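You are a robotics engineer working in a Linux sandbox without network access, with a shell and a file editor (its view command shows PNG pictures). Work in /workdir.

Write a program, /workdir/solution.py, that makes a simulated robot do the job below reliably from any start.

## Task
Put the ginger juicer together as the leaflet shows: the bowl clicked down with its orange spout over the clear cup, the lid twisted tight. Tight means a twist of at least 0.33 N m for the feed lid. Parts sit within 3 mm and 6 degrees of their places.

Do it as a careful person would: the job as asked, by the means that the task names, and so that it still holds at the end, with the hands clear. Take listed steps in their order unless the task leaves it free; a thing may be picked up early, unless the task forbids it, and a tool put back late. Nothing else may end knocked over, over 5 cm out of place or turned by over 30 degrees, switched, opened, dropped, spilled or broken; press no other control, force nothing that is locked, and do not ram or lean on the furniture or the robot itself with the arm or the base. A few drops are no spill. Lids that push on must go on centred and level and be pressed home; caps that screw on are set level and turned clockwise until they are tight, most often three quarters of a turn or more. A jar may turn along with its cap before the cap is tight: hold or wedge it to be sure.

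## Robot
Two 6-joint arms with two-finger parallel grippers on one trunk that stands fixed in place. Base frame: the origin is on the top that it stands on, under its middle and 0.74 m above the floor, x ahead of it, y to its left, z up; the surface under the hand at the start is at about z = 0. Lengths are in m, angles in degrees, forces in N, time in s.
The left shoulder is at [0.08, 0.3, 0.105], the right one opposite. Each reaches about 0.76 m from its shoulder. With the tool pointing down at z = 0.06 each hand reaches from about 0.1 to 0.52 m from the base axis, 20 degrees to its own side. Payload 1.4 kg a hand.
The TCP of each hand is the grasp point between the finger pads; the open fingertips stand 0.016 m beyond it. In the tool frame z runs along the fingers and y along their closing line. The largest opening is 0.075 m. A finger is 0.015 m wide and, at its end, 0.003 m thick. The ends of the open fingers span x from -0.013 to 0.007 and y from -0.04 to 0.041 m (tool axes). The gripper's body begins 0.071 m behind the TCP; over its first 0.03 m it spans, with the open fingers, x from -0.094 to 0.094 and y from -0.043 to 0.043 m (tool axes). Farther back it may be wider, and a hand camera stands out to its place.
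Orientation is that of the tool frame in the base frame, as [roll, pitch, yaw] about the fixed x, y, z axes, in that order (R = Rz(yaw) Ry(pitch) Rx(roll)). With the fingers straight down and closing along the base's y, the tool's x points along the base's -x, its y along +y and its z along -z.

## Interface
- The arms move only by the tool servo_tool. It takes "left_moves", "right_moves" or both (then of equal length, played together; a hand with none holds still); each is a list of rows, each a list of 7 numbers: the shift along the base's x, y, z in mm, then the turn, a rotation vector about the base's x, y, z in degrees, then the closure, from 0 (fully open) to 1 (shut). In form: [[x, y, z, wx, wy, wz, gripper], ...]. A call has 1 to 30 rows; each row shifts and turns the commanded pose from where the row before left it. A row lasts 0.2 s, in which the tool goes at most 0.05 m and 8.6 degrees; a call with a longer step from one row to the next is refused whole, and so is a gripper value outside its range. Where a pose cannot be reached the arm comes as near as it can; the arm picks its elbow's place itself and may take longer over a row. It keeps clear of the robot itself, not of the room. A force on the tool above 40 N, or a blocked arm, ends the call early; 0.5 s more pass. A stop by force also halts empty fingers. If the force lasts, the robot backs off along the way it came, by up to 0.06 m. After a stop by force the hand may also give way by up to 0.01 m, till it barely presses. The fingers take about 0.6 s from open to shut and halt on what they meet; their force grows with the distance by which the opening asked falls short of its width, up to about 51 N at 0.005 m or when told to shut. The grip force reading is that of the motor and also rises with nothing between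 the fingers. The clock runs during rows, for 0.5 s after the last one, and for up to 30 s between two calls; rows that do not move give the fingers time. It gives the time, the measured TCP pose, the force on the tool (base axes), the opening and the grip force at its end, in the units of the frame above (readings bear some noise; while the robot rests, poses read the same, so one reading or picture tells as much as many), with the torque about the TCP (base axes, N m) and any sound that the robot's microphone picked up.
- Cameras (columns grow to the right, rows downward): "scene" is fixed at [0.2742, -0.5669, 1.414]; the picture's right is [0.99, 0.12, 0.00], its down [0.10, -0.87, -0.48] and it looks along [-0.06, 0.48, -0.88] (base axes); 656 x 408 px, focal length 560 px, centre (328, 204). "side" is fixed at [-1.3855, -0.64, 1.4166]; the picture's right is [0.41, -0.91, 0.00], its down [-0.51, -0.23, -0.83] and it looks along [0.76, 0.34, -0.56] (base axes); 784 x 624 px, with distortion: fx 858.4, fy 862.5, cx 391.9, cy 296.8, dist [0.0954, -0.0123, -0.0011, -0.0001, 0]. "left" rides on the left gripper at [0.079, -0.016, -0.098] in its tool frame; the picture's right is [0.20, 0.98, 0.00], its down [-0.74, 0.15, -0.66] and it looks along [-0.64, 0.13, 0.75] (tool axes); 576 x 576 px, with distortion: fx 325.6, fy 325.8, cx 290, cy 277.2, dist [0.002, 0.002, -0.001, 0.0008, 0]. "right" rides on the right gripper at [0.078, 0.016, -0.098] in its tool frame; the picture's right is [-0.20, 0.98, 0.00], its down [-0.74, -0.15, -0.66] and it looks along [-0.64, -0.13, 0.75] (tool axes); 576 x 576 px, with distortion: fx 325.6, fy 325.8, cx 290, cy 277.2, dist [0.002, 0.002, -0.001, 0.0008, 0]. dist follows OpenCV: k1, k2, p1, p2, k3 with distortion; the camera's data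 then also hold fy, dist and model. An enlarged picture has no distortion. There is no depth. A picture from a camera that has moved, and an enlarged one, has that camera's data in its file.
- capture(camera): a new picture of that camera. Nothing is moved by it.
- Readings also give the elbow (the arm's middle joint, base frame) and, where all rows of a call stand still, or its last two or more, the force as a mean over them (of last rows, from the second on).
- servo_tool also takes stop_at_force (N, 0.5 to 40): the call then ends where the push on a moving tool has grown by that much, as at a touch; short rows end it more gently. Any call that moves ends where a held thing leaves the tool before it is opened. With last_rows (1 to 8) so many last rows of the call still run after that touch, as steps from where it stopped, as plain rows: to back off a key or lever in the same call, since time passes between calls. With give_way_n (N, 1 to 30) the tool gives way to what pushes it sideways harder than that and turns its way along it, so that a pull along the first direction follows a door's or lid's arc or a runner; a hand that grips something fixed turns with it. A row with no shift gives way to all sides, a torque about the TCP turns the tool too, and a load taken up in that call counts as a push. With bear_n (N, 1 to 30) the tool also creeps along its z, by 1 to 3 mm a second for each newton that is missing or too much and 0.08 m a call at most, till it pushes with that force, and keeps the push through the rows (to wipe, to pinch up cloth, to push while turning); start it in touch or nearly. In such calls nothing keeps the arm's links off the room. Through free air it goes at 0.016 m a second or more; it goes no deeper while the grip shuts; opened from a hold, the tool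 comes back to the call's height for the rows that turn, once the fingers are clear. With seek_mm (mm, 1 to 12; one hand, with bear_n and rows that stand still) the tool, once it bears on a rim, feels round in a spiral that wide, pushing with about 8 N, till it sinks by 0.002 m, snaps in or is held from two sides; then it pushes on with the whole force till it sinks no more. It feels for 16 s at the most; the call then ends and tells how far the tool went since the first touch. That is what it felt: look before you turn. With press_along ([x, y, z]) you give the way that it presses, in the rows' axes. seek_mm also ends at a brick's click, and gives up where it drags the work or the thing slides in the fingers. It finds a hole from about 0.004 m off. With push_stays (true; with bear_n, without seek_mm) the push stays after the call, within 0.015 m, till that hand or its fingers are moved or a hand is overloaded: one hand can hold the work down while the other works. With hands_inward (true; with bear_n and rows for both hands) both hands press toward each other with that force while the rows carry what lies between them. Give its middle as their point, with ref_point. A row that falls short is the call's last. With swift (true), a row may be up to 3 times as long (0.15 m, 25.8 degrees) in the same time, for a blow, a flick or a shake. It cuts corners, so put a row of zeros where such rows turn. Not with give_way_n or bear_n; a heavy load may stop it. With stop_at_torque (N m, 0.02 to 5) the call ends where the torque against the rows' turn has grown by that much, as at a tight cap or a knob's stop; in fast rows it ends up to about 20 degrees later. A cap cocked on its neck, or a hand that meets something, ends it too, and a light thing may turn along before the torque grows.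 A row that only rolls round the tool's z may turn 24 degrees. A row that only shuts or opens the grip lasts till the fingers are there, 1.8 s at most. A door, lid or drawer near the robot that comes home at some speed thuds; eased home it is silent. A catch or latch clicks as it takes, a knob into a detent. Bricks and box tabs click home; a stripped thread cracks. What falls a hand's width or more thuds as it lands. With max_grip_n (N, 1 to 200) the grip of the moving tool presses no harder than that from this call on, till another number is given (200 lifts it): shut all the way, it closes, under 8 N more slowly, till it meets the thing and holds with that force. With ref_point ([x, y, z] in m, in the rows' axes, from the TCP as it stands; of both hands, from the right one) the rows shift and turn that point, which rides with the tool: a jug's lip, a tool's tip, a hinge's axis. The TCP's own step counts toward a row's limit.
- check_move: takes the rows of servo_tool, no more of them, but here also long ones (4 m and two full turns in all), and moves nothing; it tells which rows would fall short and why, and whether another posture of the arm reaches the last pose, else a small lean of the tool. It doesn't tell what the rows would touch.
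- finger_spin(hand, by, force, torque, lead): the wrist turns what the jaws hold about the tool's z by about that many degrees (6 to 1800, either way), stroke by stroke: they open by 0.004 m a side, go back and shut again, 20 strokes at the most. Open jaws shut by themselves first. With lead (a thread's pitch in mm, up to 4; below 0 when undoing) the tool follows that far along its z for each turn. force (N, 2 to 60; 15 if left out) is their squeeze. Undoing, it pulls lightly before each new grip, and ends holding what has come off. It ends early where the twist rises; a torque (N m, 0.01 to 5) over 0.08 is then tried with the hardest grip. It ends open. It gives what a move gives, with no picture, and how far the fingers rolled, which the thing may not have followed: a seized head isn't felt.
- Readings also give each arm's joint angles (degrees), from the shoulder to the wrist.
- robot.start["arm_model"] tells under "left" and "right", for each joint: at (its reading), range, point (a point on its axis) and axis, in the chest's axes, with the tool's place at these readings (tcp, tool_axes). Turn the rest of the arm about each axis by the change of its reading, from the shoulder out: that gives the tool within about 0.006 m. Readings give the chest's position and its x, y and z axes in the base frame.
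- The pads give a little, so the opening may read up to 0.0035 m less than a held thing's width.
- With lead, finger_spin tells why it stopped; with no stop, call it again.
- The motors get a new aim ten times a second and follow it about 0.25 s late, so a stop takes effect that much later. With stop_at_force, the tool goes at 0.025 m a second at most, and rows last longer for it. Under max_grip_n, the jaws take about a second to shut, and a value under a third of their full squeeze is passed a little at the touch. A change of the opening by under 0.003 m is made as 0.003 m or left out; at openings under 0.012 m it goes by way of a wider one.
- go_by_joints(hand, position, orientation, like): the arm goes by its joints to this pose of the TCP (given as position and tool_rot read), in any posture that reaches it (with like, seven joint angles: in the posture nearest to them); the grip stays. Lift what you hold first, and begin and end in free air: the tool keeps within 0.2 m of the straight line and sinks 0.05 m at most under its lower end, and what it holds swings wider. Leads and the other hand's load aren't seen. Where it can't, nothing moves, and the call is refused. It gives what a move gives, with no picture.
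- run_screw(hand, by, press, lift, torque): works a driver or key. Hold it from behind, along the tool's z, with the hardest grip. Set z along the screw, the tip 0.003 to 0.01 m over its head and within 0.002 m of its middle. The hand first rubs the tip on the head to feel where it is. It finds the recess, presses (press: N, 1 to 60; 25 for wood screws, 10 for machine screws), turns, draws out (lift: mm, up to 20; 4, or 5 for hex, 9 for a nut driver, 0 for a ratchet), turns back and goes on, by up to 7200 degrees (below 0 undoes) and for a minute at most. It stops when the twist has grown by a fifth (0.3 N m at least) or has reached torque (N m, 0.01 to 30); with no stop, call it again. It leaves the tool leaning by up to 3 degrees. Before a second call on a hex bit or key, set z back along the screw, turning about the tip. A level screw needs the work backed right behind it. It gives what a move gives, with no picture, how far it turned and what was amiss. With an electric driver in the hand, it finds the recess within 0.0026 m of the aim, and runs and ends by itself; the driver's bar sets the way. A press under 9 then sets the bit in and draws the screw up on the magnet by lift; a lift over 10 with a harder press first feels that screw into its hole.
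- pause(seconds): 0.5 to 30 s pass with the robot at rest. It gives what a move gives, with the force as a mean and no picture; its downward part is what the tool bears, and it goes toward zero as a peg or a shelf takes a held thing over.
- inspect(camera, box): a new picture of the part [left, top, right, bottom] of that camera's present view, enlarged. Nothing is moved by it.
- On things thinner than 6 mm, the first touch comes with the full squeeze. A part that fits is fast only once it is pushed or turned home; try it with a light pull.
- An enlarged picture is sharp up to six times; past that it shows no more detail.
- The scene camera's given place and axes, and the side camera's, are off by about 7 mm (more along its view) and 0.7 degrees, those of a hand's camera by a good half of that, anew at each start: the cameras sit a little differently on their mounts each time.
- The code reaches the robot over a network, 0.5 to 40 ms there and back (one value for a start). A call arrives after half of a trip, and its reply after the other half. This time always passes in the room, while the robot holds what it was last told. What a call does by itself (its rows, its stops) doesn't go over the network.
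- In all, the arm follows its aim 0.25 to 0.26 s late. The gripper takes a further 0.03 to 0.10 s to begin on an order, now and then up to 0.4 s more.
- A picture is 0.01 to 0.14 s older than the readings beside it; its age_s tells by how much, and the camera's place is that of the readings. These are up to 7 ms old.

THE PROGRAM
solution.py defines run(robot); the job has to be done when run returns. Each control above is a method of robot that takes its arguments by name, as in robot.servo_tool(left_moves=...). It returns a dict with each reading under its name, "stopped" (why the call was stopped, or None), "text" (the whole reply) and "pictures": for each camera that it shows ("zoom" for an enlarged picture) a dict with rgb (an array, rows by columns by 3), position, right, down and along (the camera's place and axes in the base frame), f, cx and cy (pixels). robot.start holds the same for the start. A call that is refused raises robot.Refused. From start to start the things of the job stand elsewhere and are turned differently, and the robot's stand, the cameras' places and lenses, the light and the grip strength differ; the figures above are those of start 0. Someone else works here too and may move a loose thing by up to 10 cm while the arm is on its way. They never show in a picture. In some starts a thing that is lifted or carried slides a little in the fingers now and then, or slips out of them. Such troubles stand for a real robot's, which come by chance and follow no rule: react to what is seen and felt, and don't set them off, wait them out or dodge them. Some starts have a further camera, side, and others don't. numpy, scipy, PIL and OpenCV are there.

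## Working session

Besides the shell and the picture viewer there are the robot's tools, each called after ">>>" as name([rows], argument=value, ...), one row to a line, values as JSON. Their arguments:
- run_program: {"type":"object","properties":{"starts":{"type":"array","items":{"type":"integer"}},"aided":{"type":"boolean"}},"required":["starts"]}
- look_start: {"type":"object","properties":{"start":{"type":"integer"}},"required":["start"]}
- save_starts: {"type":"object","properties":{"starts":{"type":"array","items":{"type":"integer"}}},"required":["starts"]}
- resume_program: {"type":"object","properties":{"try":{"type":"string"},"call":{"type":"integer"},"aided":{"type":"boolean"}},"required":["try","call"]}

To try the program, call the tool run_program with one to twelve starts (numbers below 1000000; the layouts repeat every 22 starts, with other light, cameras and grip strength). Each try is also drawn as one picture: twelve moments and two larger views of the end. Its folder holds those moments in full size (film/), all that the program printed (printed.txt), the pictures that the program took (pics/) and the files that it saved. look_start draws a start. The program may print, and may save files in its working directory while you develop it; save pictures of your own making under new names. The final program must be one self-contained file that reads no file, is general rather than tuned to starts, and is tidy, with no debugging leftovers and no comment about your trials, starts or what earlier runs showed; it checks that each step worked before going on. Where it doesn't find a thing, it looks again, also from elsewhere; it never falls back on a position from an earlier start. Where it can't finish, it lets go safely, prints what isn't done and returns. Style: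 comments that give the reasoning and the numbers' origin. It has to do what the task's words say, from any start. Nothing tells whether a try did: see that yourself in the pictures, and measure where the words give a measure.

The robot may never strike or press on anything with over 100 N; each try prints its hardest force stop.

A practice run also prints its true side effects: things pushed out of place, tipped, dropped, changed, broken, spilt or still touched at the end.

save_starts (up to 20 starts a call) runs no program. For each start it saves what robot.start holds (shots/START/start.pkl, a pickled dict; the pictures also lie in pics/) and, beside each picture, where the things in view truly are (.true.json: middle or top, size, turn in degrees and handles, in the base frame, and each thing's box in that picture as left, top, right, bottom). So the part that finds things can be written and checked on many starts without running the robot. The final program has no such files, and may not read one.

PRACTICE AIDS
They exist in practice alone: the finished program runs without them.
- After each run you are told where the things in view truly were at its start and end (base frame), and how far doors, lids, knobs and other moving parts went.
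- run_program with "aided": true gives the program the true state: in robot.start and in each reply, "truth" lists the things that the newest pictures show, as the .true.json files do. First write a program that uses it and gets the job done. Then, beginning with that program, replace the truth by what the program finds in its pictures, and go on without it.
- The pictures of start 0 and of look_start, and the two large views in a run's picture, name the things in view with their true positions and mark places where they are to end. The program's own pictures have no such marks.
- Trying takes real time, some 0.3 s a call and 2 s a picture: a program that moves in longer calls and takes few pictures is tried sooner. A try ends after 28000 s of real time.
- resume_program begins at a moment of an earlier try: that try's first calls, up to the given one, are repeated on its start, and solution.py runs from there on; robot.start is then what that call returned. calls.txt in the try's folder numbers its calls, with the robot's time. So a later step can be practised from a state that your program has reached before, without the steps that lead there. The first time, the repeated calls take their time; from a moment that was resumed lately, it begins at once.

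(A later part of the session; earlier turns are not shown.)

```bash
cd /workdir/src; ls -la; cat build.sh; wc -l p*.py; cat p1_geometry.py p2_shapes.py
```

```text
total 196
drwxr-xr-x 2 agent agent  4096 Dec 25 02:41 .
drwxr-xr-x 8 agent agent  4096 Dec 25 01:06 ..
-rwxr-xr-x 1 agent agent   135 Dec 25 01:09 build.sh
-rw-r--r-- 1 agent agent  6472 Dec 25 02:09 dev.py
-rw-r--r-- 1 agent agent  1017 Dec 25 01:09 dev_survey.py
-rw-r--r-- 1 agent agent  4133 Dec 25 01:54 dv.py
-rw-r--r-- 1 agent agent  8633 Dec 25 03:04 p1_geometry.py
-rw-r--r-- 1 agent agent 11215 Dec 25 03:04 p2_shapes.py
-rw-r--r-- 1 agent agent 13568 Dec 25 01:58 p3_vision.py
-rw-r--r-- 1 agent agent 15172 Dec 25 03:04 p4_arm.py
-rw-r--r-- 1 agent agent  7465 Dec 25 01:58 p5_scene.py
-rw-r--r-- 1 agent agent  5461 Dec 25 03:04 p6_plan.py
-rw-r--r-- 1 agent agent  9018 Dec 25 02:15 p7_cell.py
-rw-r--r-- 1 agent agent  6143 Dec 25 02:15 p8_job.py
-rw-r--r-- 1 agent agent   482 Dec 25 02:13 show.py
-rw-r--r-- 1 agent agent   997 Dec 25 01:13 t1.py
-rw-r--r-- 1 agent agent   888 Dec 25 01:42 t10.py
-rw-r--r-- 1 agent agent   980 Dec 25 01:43 t11.py
-rw-r--r-- 1 agent agent  1030 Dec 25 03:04 t12.py
-rw-r--r-- 1 agent agent   794 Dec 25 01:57 t13.py
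-rw-r--r-- 1 agent agent  1378 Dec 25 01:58 t14.py
-rw-r--r-- 1 agent agent   977 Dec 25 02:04 t15.py
-rw-r--r-- 1 agent agent   921 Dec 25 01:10 t2.py
-rw-r--r-- 1 agent agent  1360 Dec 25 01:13 t3.py
-rw-r--r-- 1 agent agent   452 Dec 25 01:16 t4.py
-rw-r--r-- 1 agent agent   210 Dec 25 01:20 t5.py
-rw-r--r-- 1 agent agent   701 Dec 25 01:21 t6.py
-rw-r--r-- 1 agent agent   424 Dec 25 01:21 t7.py
-rw-r--r-- 1 agent agent   847 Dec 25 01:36 t8.py
-rw-r--r-- 1 agent agent   961 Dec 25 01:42 t9.py
-rw-r--r-- 1 agent agent   823 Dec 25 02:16 x1.py
-rw-r--r-- 1 agent agent  2044 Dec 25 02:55 x2.py
#!/bin/sh
cd /workdir/src; cat p[0-9]*.py "$@" > ../solution.py; python3 -c "import ast,sys; ast.parse(open('../solution.py').read())"
  215 p1_geometry.py
  200 p2_shapes.py
  233 p3_vision.py
  280 p4_arm.py
  146 p5_scene.py
  114 p6_plan.py
  166 p7_cell.py
  125 p8_job.py
 1479 total
"""Puts the ginger juicer together, in the order of its leaflet.

The arms' readings are off by degrees, and the parts fit with a play of 1 to 2 mm. So everything
is measured with the two hand cameras, by laying the parts' known outlines over the edges in the
pictures. The base serves as the gauge from which each arm's errors are learnt. While one hand
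sets a part in, the other hand's camera watches from the side.

Lengths are in metres and angles in radians; tables of shapes are written in millimetres.
A frame is a 4 x 4 matrix. Most functions also take arrays of frames or postures.
"""
from copy import copy
from dataclasses import dataclass, replace

import cv2
import numpy as np
from scipy.optimize import least_squares
from scipy.spatial.transform import Rotation

MM, DEG = 1e-3, np.pi / 180
UP = np.array([0.0, 0.0, 1.0])


class Trouble(Exception):
    """A step did not work; the message says what was seen or felt."""


class NoWay(Trouble):
    """A move was not begun, since no way for it was found."""


# ---------------------------------------------------------------------------------------------
# Frames
# ---------------------------------------------------------------------------------------------

def spin(axis, angle):
    """The rotation about x, y or z (axis 0, 1 or 2)."""
    angle = np.asarray(angle, float)
    i, j = (axis + 1) % 3, (axis + 2) % 3
    R = np.zeros(angle.shape + (3, 3))
    R[..., axis, axis] = 1
    R[..., i, i] = R[..., j, j] = np.cos(angle)
    R[..., j, i], R[..., i, j] = np.sin(angle), -np.sin(angle)
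    return R


def frame(R=np.eye(3), p=(0, 0, 0)):
    p = np.asarray(p, float)
    T = np.zeros(np.broadcast_shapes(R.shape[:-2], p.shape[:-1]) + (4, 4))
    T[..., :3, :3], T[..., :3, 3], T[..., 3, 3] = R, p, 1
    return T


def inverse(T):
    R = np.swapaxes(T[..., :3, :3], -1, -2)
    return frame(R, -(R @ T[..., :3, 3:])[..., 0])


def carry(T, points):
    """Points given in frame T, in the frame that T is given in."""
    return points @ np.swapaxes(T[..., :3, :3], -1, -2) + T[..., None, :3, 3]


def twist(v):
    """The frame of a shift v[:3] and a rotation vector v[3:]."""
    return frame(Rotation.from_rotvec(v[..., 3:]).as_matrix(), v[..., :3])


def untwist(T):
    return np.concatenate([T[..., :3, 3], Rotation.from_matrix(T[..., :3, :3]).as_rotvec()], -1)


def raised(T, height):
    return frame(p=np.multiply.outer(height, UP)) @ T


def turned(T, angle):
    """T turned about its own z."""
    return T @ frame(spin(2, angle))


def heading(T):
    return np.arctan2(T[..., 1, 0], T[..., 0, 0])


def lean(T):
    return np.arccos(np.clip(T[..., 2, 2], -1, 1))


def standing(T):
    """T set upright on the table."""
    return frame(spin(2, heading(T)), T[..., :3, 3] * [1, 1, 0])


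def wrap(angle):
    return (angle + np.pi) % (2 * np.pi) - np.pi


def length(v):
    return np.linalg.norm(v, axis=-1)


def unit(v):
    return v / np.maximum(length(v), 1e-12)[..., None]


def grid(*axes):
    """All combinations of the given values, one to a row."""
    return np.stack(np.meshgrid(*axes, indexing="ij"), -1).reshape(-1, len(axes)).astype(float)


def spread(shift, turn):
    """Six standard deviations from those of the shifts (mm) and of the turns (degrees)."""
    return np.r_[np.broadcast_to(shift, 3) * MM, np.broadcast_to(turn, 3) * DEG] + 1e-7


# ---------------------------------------------------------------------------------------------
# The arm's build. Lengths and ranges are those of robot.start["arm_model"]; side is 1 for the
# left arm and -1 for its mirror image. A posture q holds the six joints that move.
# ---------------------------------------------------------------------------------------------

SHOULDER_OFFSET, UPPER_ARM, FOREARM, WRIST = 0.02, 0.264, np.array([0.245, 0, 0.060]), 0.074
TCP_FROM_WRIST = np.array([0.044, 0.0, 0.1663])
# The elbow (third) and the wrist's yaw (fifth) are kept from where the arm is singular.
JOINT_RANGE = np.array([[-148, -70, 22, -88, 20, -118], [173, 118, 175, 88, 160, 118]]) * DEG


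def foot(side):
    return np.array([0.06, 0.3 * side, 0.105])


def link_frames(side, q):
    """The frames of the upper arm, the forearm, the wrist and the tool."""
    q = np.moveaxis(q, -1, 0)
    upper = frame(spin(2, -side * q[0]), foot(side)) @ frame(spin(1, q[1]), (SHOULDER_OFFSET, 0, 0))
    fore = upper @ frame(spin(1, q[2] - np.pi / 2), (0, 0, UPPER_ARM))
    wrist = fore @ frame(spin(1, q[3]), FOREARM)
    roll = spin(2, side * (q[4] - np.pi / 2)) @ spin(0, -side * q[5]) @ spin(1, np.pi / 2)
    return upper, fore, wrist, wrist @ frame(roll, (WRIST, 0, 0)) @ frame(p=TCP_FROM_WRIST)


def posture_for(side, T):
    """The posture that puts the tool at T; NaN where it is out of reach."""
    R = T[..., :3, :3]
    x, y, z = np.moveaxis(T[..., :3, 3] - R @ TCP_FROM_WRIST - foot(side), -1, 0)
    azimuth = np.arctan2(y, x)
    # What is left of the rotation is pitch (joints 2 to 4), yaw (joint 5) and roll (joint 6).
    M = spin(2, -azimuth) @ R @ spin(1, -np.pi / 2)
    pitch = wrap(np.arctan2(-M[..., 2, 0], M[..., 0, 0]) - np.pi / 2) + np.pi / 2
    yaw = np.arcsin(np.clip(M[..., 1, 0], -1, 1))
    roll = np.arctan2(-M[..., 1, 2], M[..., 1, 1])
    out, up = np.hypot(x, y) - SHOULDER_OFFSET - WRIST * np.cos(pitch), z + WRIST * np.sin(pitch)
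    a, b, c = UPPER_ARM, length(FOREARM), np.hypot(out, up)
    with np.errstate(invalid="ignore"):
        shoulder = np.arctan2(out, up) - np.arccos((a * a + c * c - b * b) / (2 * a * c))
        elbow = np.pi - np.arccos((a * a + b * b - c * c) / (2 * a * b))
    elbow = elbow + np.arctan2(FOREARM[2], FOREARM[0])
    return np.stack([-side * azimuth, shoulder, elbow, pitch - shoulder - elbow + np.pi / 2,
                     np.pi / 2 + side * yaw, -side * roll], -1)


def joint_room(q):
    """How far the posture is from the nearest end of a joint's range, or from folding over the foot."""
    slope = q[..., 1] + q[..., 2] - np.pi / 2
    out = (SHOULDER_OFFSET + UPPER_ARM * np.sin(q[..., 1]) + FOREARM[0] * np.cos(slope)
           + FOREARM[2] * np.sin(slope) + WRIST * np.cos(slope + q[..., 3]))
    # With the wrist within 0.08 m of the first joint's axis, that joint is nearly singular.
    room = np.minimum(np.minimum(q - JOINT_RANGE[0], JOINT_RANGE[1] - q).min(-1), (out - 0.08) / UPPER_ARM)
    return np.nan_to_num(room, nan=-np.pi)


def tool_axes(azimuth, tilt):
    """Fingers down, swung by tilt toward the azimuth; they close level, the camera is on the low side."""
    return spin(2, azimuth) @ spin(1, np.pi - tilt)


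def camera_mount(side):
    """The hand camera's frame (right, down, along) in the tool frame, as the robot gives it."""
    along = unit(np.array([-0.643, 0.133 * side, 0.754]))
    down = unit(np.cross(along, [0.2026 * side, 0.979, 0]))
    return frame(np.c_[np.cross(down, along), down, along], (0.0785, -0.0164 * side, -0.0976))


# Cross sections of a finger, measured in pictures: z, least x, most x, thickness (tool frame).
FINGER = np.array([(15, -6, 8, 2.5), (-12.5, -26, 8, 6.4), (-34, -46, 8, 15.5),
                   (-48, -93, 8, 21.5), (-71, -93, 5, 25)]) * MM
FULL_WIDTH = 0.075


def finger_corners(width, levels=FINGER[:, 0]):
    """The corners of both fingers' cross sections at these z: (finger, level, corner, xyz)."""
    back, front, thick = (np.interp(-levels, -FINGER[:, 0], FINGER[:, k]) for k in (1, 2, 3))
    one = np.array([[x, width / 2 + y, levels] for x in (back, front) for y in (0 * thick, thick)])
    one = one.transpose(2, 0, 1)
    return np.array([one, one * [1, -1, 1]])


def ball_chain(start, end, radius, count):
    return np.c_[np.linspace(start, end, count), np.full(count, radius)] * MM


def hand_balls(side, width):
    """Balls (x, y, z, radius) that stand for the gripper and its camera, in the tool frame."""
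    corners = finger_corners(width, np.array([15, 8, 0, -12, -24, -36, -48, -66]) * MM)
    points = np.vstack([corners.reshape(-1, 3), (corners[:, 4:, 1] + corners[:, 4:, 3]).reshape(-1, 3) / 2])
    body = np.c_[grid([-80, -44, -8], [-34, 0, 34], [-76]), np.full(9, 17)] * MM
    camera = ball_chain((30, -8 * side, -95), (84, -17 * side, -103), 0, 3)
    camera[:, 3] = np.array([12, 12, 27]) * MM
    return np.vstack([np.c_[points, np.zeros(len(points))], body, camera,
                      ball_chain((-44, 0, -110), (-44, 0, -170), 36, 3)])


# Balls for the upper arm, the forearm and the wrist, in their frames.
LINK_BALLS = (ball_chain((0, 0, 0), (0, 0, 264), 45, 6),
              ball_chain((45, 0, 55), (245, 0, 60), 42, 5),
              ball_chain((37, 0, 0), (74, 0, 0), 42, 2))


# ---------------------------------------------------------------------------------------------
# The things' shapes, measured in enlarged pictures from many sides
# ---------------------------------------------------------------------------------------------

# A tint weighs red, green and blue so that a body comes out higher than what lies behind it.
DARK, PALE, RUDDY, CLEAR = (-1, -1, -1), (1, 0, 0), (1, -1, 0), (0, 0, 0)


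class Lathed:
    """A body of revolution about the z of frame `at`.

    profile: corners (radius, z), counter-clockwise, so that the outside is met going up.
    quiet:   corners that make no edge in a picture.
    rough:   sides whose silhouette is not the profile's.
    gap:     half the width of a cut right through the body along x.
    """

    def __init__(self, profile, tint, at=np.eye(4), quiet=(), rough=(), gap=0):
        self.profile = np.array(profile, float) * MM
        self.tint, self.at, self.quiet, self.rough, self.gap = tint, at, quiet, rough, gap * MM
        self.sides = np.roll(self.profile, -1, 0) - self.profile
        self.normals = unit(self.sides[:, ::-1] * [1, -1])

    def edges(self, eye, step):
        """Points on the rims and flanks seen from eye: place, tangent, normal, whether on the silhouette."""
        eye = carry(inverse(self.at), eye[None])[0]
        eye_radius, eye_angle = max(length(eye[:2]), 1e-6), np.arctan2(eye[1], eye[0])
        rows = [np.zeros((0, 9))]  # radius, z, angle; tangent (out, up, around); normal (out, up); silhouette
        for i, (corner, side, normal) in enumerate(zip(self.profile, self.sides, self.normals)):
            if corner[0] > 0 and i not in self.quiet:
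                count = max(8, int(2 * np.pi * corner[0] / step))
                rim = np.tile(np.r_[corner, 0, 0, 0, 1, unit(normal + self.normals[i - 1]), 0], (count, 1))
                rim[:, 2] = (np.arange(count) + 0.37 * i) * 2 * np.pi / count
                to_eye = np.c_[eye_radius * np.cos(rim[:, 2] - eye_angle), np.full(count, eye[2])] - corner
                rim[:, 8] = (to_eye @ normal > 0) != (to_eye @ self.normals[i - 1] > 0)
                rows.append(rim)
            if normal[0] > 0.2 and i not in self.rough:
                # The silhouette lies where the line of sight is square to the normal.
                cos = (normal @ corner - normal[1] * eye[2]) / (normal[0] * eye_radius)
                count = round(length(side) / step)
                for sign in (-1, 1) if abs(cos) < 0.98 and count else ():
                    line = np.tile(np.r_[corner, eye_angle + sign * np.arccos(cos), unit(side), 0, normal, 1],
                                   (count, 1))
                    line[:, :2] += np.outer((np.arange(count) + 0.5) / count, side)
                    rows.append(line)
        rows = np.vstack(rows)
        rows = rows[abs(rows[:, 0] * np.sin(rows[:, 2])) >= self.gap]
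        r, z, angle, out, up, around, n_out, n_up, silhouette = rows.T
        c, s, R = np.cos(angle), np.sin(angle), self.at[:3, :3].T
        return (carry(self.at, np.c_[r * c, r * s, z]),
                np.c_[out * c - around * s, out * s + around * c, up] @ R,
                np.c_[n_out * c, n_out * s, n_up] @ R, silhouette > 0)

    def hides(self, points, eye):
        """Whether the line from each point to the eye crosses one of the profile's cones."""
        if self.tint == CLEAR:
            return np.zeros(len(points), bool)
        local = carry(inverse(self.at), np.vstack([points, eye]))
        (x, y, z), (dx, dy, dz) = local[:-1].T[..., None], (local[-1] - local[:-1]).T[..., None]
        (r0, z0), (dr, rise) = self.profile.T, self.sides.T
        rise = np.where(rise == 0, 2e-5, rise)  # a flat ring is taken as a very flat cone
        e, f = r0 + dr / rise * (z - z0), dr / rise * dz
        a, b, c = dx * dx + dy * dy - f * f, x * dx + y * dy - e * f, x * x + y * y - e * e
        with np.errstate(invalid="ignore", divide="ignore"):
            t = (-b + np.multiply.outer([-1, 1], np.sqrt(b * b - a * c))) / a
        u = (z + t * dz - z0) / rise
        return ((t > 0) & (t < 1) & (u >= 0) & (u <= 1)).any((0, 2))


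class Slab:
    """A flat thing with a clockwise outline in the xy plane of frame `at`; it hides nothing."""

    def __init__(self, outline, thickness, tint, at=np.eye(4)):
        self.corners, self.thickness = np.array(outline, float) * MM, thickness * MM
        self.tint, self.at = tint, at

    def edges(self, eye, step):
        eye = carry(inverse(self.at), eye[None])[0]
        rows = []
        for start, end in zip(self.corners, np.roll(self.corners, -1, 0)):
            along = unit(end - start)
            normal = np.array([-along[1], along[0]])
            # The silhouette is the lower edge on the near side and the upper edge on the far side.
            z, up = (0.3 * MM, -1) if (eye[:2] - start) @ normal > 0 else (self.thickness - 0.4 * MM, 1)
            count = max(1, round(length(end - start) / step))
            rows += [[*(start + u * (end - start)), z, *along, 0, *normal, up]
                     for u in (np.arange(count) + 0.5) / count]
        rows, R = np.array(rows), self.at[:3, :3].T
        return carry(self.at, rows[:, :3]), rows[:, 3:6] @ R, unit(rows[:, 6:]) @ R, np.ones(len(rows), bool)

    def hides(self, points, eye):
        return np.zeros(len(points), bool)


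def tube(inner, outer, low, high, tint, **options):
    return Lathed([(outer, low), (outer, high), (inner, high), (inner, low)], tint, **options)


def spout(sign, tint):
    return Lathed([(0, 58), (7.3, 58), (7.3, 100), (0, 100)], tint, quiet=(1, 2),
                  at=frame(spin(1, sign * np.pi / 2), (0, 0, 10 * MM)))


RING_OFFSET = 108 * MM  # from the base's axis to each cup's ring; the orange one lies toward +x
CUP = [(0, 0), (25.8, 0), (28.5, 80), (25.8, 80), (23.5, 2), (0, 2)]
PLATE_QUARTER = np.array([(48, 76), (56, 74.5), (125, 50), (135, 45), (142, 37), (146, 24)])
PLATE_HALF = np.vstack([PLATE_QUARTER, PLATE_QUARTER[::-1] * [1, -1]])
MOTOR = Lathed([(0, 12), (68.2, 12), (64.8, 115), (0, 115)], PALE, quiet=(2,))
BOWL = [tube(55, 58, 5, 66, CLEAR, quiet=(0, 3)),
        Lathed([(9.5, 0), (58, 0), (58, 5), (34.5, 5), (34.5, 11), (31.5, 11), (31.5, 5), (9.5, 5)],
               DARK, quiet=(0, 3, 6))]
SPOUTS = [spout(1, RUDDY), spout(-1, DARK)]
LEAFLET_WIDTH, LEAFLET_SLOPE, LEAFLET_LEAN = 424, 302, 28.3 * DEG

# Every shape stands on z = 0 about its own z axis. The bowl's orange spout points along +x.
SHAPES = {
    "motor": [MOTOR, tube(59.5, 64.7, 115, 127.5, DARK)],
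    "base": [MOTOR, tube(59.5, 64.7, 115, 127.5, DARK, gap=14),
             Slab(np.vstack([PLATE_HALF, -PLATE_HALF]), 12, DARK),
             tube(28, 31.5, 12, 16, CLEAR, quiet=(0, 3), at=frame(p=(RING_OFFSET, 0, 0))),
             tube(28, 31.5, 12, 16, CLEAR, quiet=(0, 3), at=frame(p=(-RING_OFFSET, 0, 0)))],
    "juice cup": [Lathed(CUP, CLEAR)],
    "pulp cup": [Lathed(CUP, DARK, quiet=(4,))],
    "round of the bowl": BOWL,
    "spouts": SPOUTS,
    "bowl": BOWL + SPOUTS,
    "cage": [tube(48.9, 53.8, 0, 8, RUDDY), tube(48.9, 53.8, 60, 70, RUDDY)],
    "strainer": [Lathed([(9, 0), (30, 0), (30, 10), (45.5, 62), (47, 62), (47, 80), (43, 80), (43, 62),
                         (27, 10), (27, 3), (9, 3)], DARK, quiet=(0, 3, 9))],
    "auger": [Lathed([(0, 0), (23, 0), (30.4, 54), (26, 61), (9, 63), (9, 82), (0, 82)], RUDDY, rough=(1,))],
    "lid": [Lathed([(59.5, 0), (62.5, 0), (62.5, 36.5), (24.2, 46.5), (24.2, 100), (21.2, 100),
                    (21.2, 43), (59.5, 33)], PALE, quiet=(0, 7))],
    "pusher": [Lathed([(0, 0), (19, 0), (19, 55), (24, 55), (24, 61), (13, 61), (14.4, 80.4), (12, 83),
                       (0, 83)], DARK, quiet=(2,))],
    # The printed face rises from the leaflet's y axis and leans back toward +x.
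    "leaflet": [Slab(grid([0, LEAFLET_SLOPE], [-LEAFLET_WIDTH / 2, LEAFLET_WIDTH / 2])[[0, 1, 3, 2]], 0.7, PALE,
                     at=frame(spin(1, LEAFLET_LEAN - np.pi / 2)))],
}

# For keeping clear, each thing is a set of upright tubes: x, y, inner and outer radius, z from, z to.
BULK = {name: np.array(tubes, float) * MM for name, tubes in {
    "base": [(0, 0, 0, 68, 0, 115), (0, 0, 59, 66, 115, 128), (0, 0, 0, 8, 115, 151),
             (-95, 0, 0, 55, 0, 16), (95, 0, 0, 55, 0, 16)],
    "juice cup": [(0, 0, 25, 28.5, 0, 80)],
    "pulp cup": [(0, 0, 25, 28.5, 0, 80)],
    "bowl": [(0, 0, 55, 58, 0, 66), (0, 0, 0, 58, 0, 11)]
            + [(x, 0, 0, 10, 0, 18) for x in (-100, -84, -68, 68, 84, 100)],
    "cage": [(0, 0, 49, 54, 0, 70)],
    "strainer": [(0, 0, 43, 47, 62, 80), (0, 0, 0, 45, 0, 55)],
    "auger": [(0, 0, 0, 33, 0, 57), (0, 0, 0, 26, 57, 62), (0, 0, 0, 9, 62, 82)],
    "lid": [(0, 0, 0, 62.5, 0, 40), (0, 0, 0, 45, 40, 46), (0, 0, 0, 24.2, 46, 100)],
    "pusher": [(0, 0, 0, 19, 0, 55), (0, 0, 0, 24, 55, 61), (0, 0, 0, 14.4, 61, 83)],
}.items()}


def height_of(name):
    return BULK[name][:, 5].max()


def part_balls(name):
    """Balls on the outside of a part, in its own frame."""
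    points = [np.zeros((1, 3))]
    for x, y, _, radius, low, high in BULK[name]:
        angle, z = grid(np.linspace(0, 2 * np.pi, 3 + int(radius / (6 * MM)), endpoint=False),
                        np.linspace(low, high, 1 + int(np.ceil((high - low) / (40 * MM))))).T
        points.append(np.c_[x + radius * np.cos(angle), y + radius * np.sin(angle), z])
    points = np.vstack(points)
    return np.c_[points, np.zeros(len(points))]


@dataclass
class Part:
    """How a loose part is held and where it belongs; lengths in mm, forces in N."""
    name: str
    wall: float     # radius of the wall that is pinched; 0 where the fingers span the part
    tips: float     # height on the part down to which the fingertips reach
    opening: float  # of the fingers as they come and go
    width: float    # what the opening reads with the part held
    force: float    # of the grip
    weight: float
    seat: tuple     # x and z of its place in the base's frame
    gates: tuple    # the heights over its place at which it has to fit into something, each with its play
    drop: float     # the height over its place at which it is let go


# In the leaflet's order. The cage and the strainer stand only 9 and 10 mm proud of what surrounds
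# them, so the fingers may reach no deeper. The lid's seat is the start of its thread.
PARTS = {part.name: part for part in (
    Part("juice cup", 0, 52, 75, 54.5, 18, 0.3, (108, 12), ((4, 2.2),), 0.5),
    Part("pulp cup", 0, 52, 75, 54.5, 18, 0.3, (-108, 12), ((4, 2.2),), 0.5),
    Part("bowl", 56.5, 42, 32, 3.5, 50, 1.2, (0, 115), ((36, 2.5), (12.5, 1.5)), 2.5),
    Part("cage", 51.3, 59.5, 30, 3.5, 50, 0.3, (0, 120), ((61, 1.2),), 3),
    Part("strainer", 45, 68.5, 30, 3.5, 50, 0.6, (0, 120), ((31, 2.0), (6, 1.5)), 3),
    Part("auger", 0, 65, 44, 17, 50, 2.0, (0, 124), ((27, 2.5),), 1),
    Part("lid", 0, 70, 75, 47.5, 50, 1.0, (0, 175), ((6, 2.0),), 7),
    Part("pusher", 0, 63.5, 56, 27, 40, 0.5, (0, 216.5), ((55, 2.2),), 1.5))}
# The bowl clicks only under a push through its middle: with the fingertips on its floor, astride the shaft.
BOWL_FLOOR = replace(PARTS["bowl"], wall=0, tips=5, opening=36)
```

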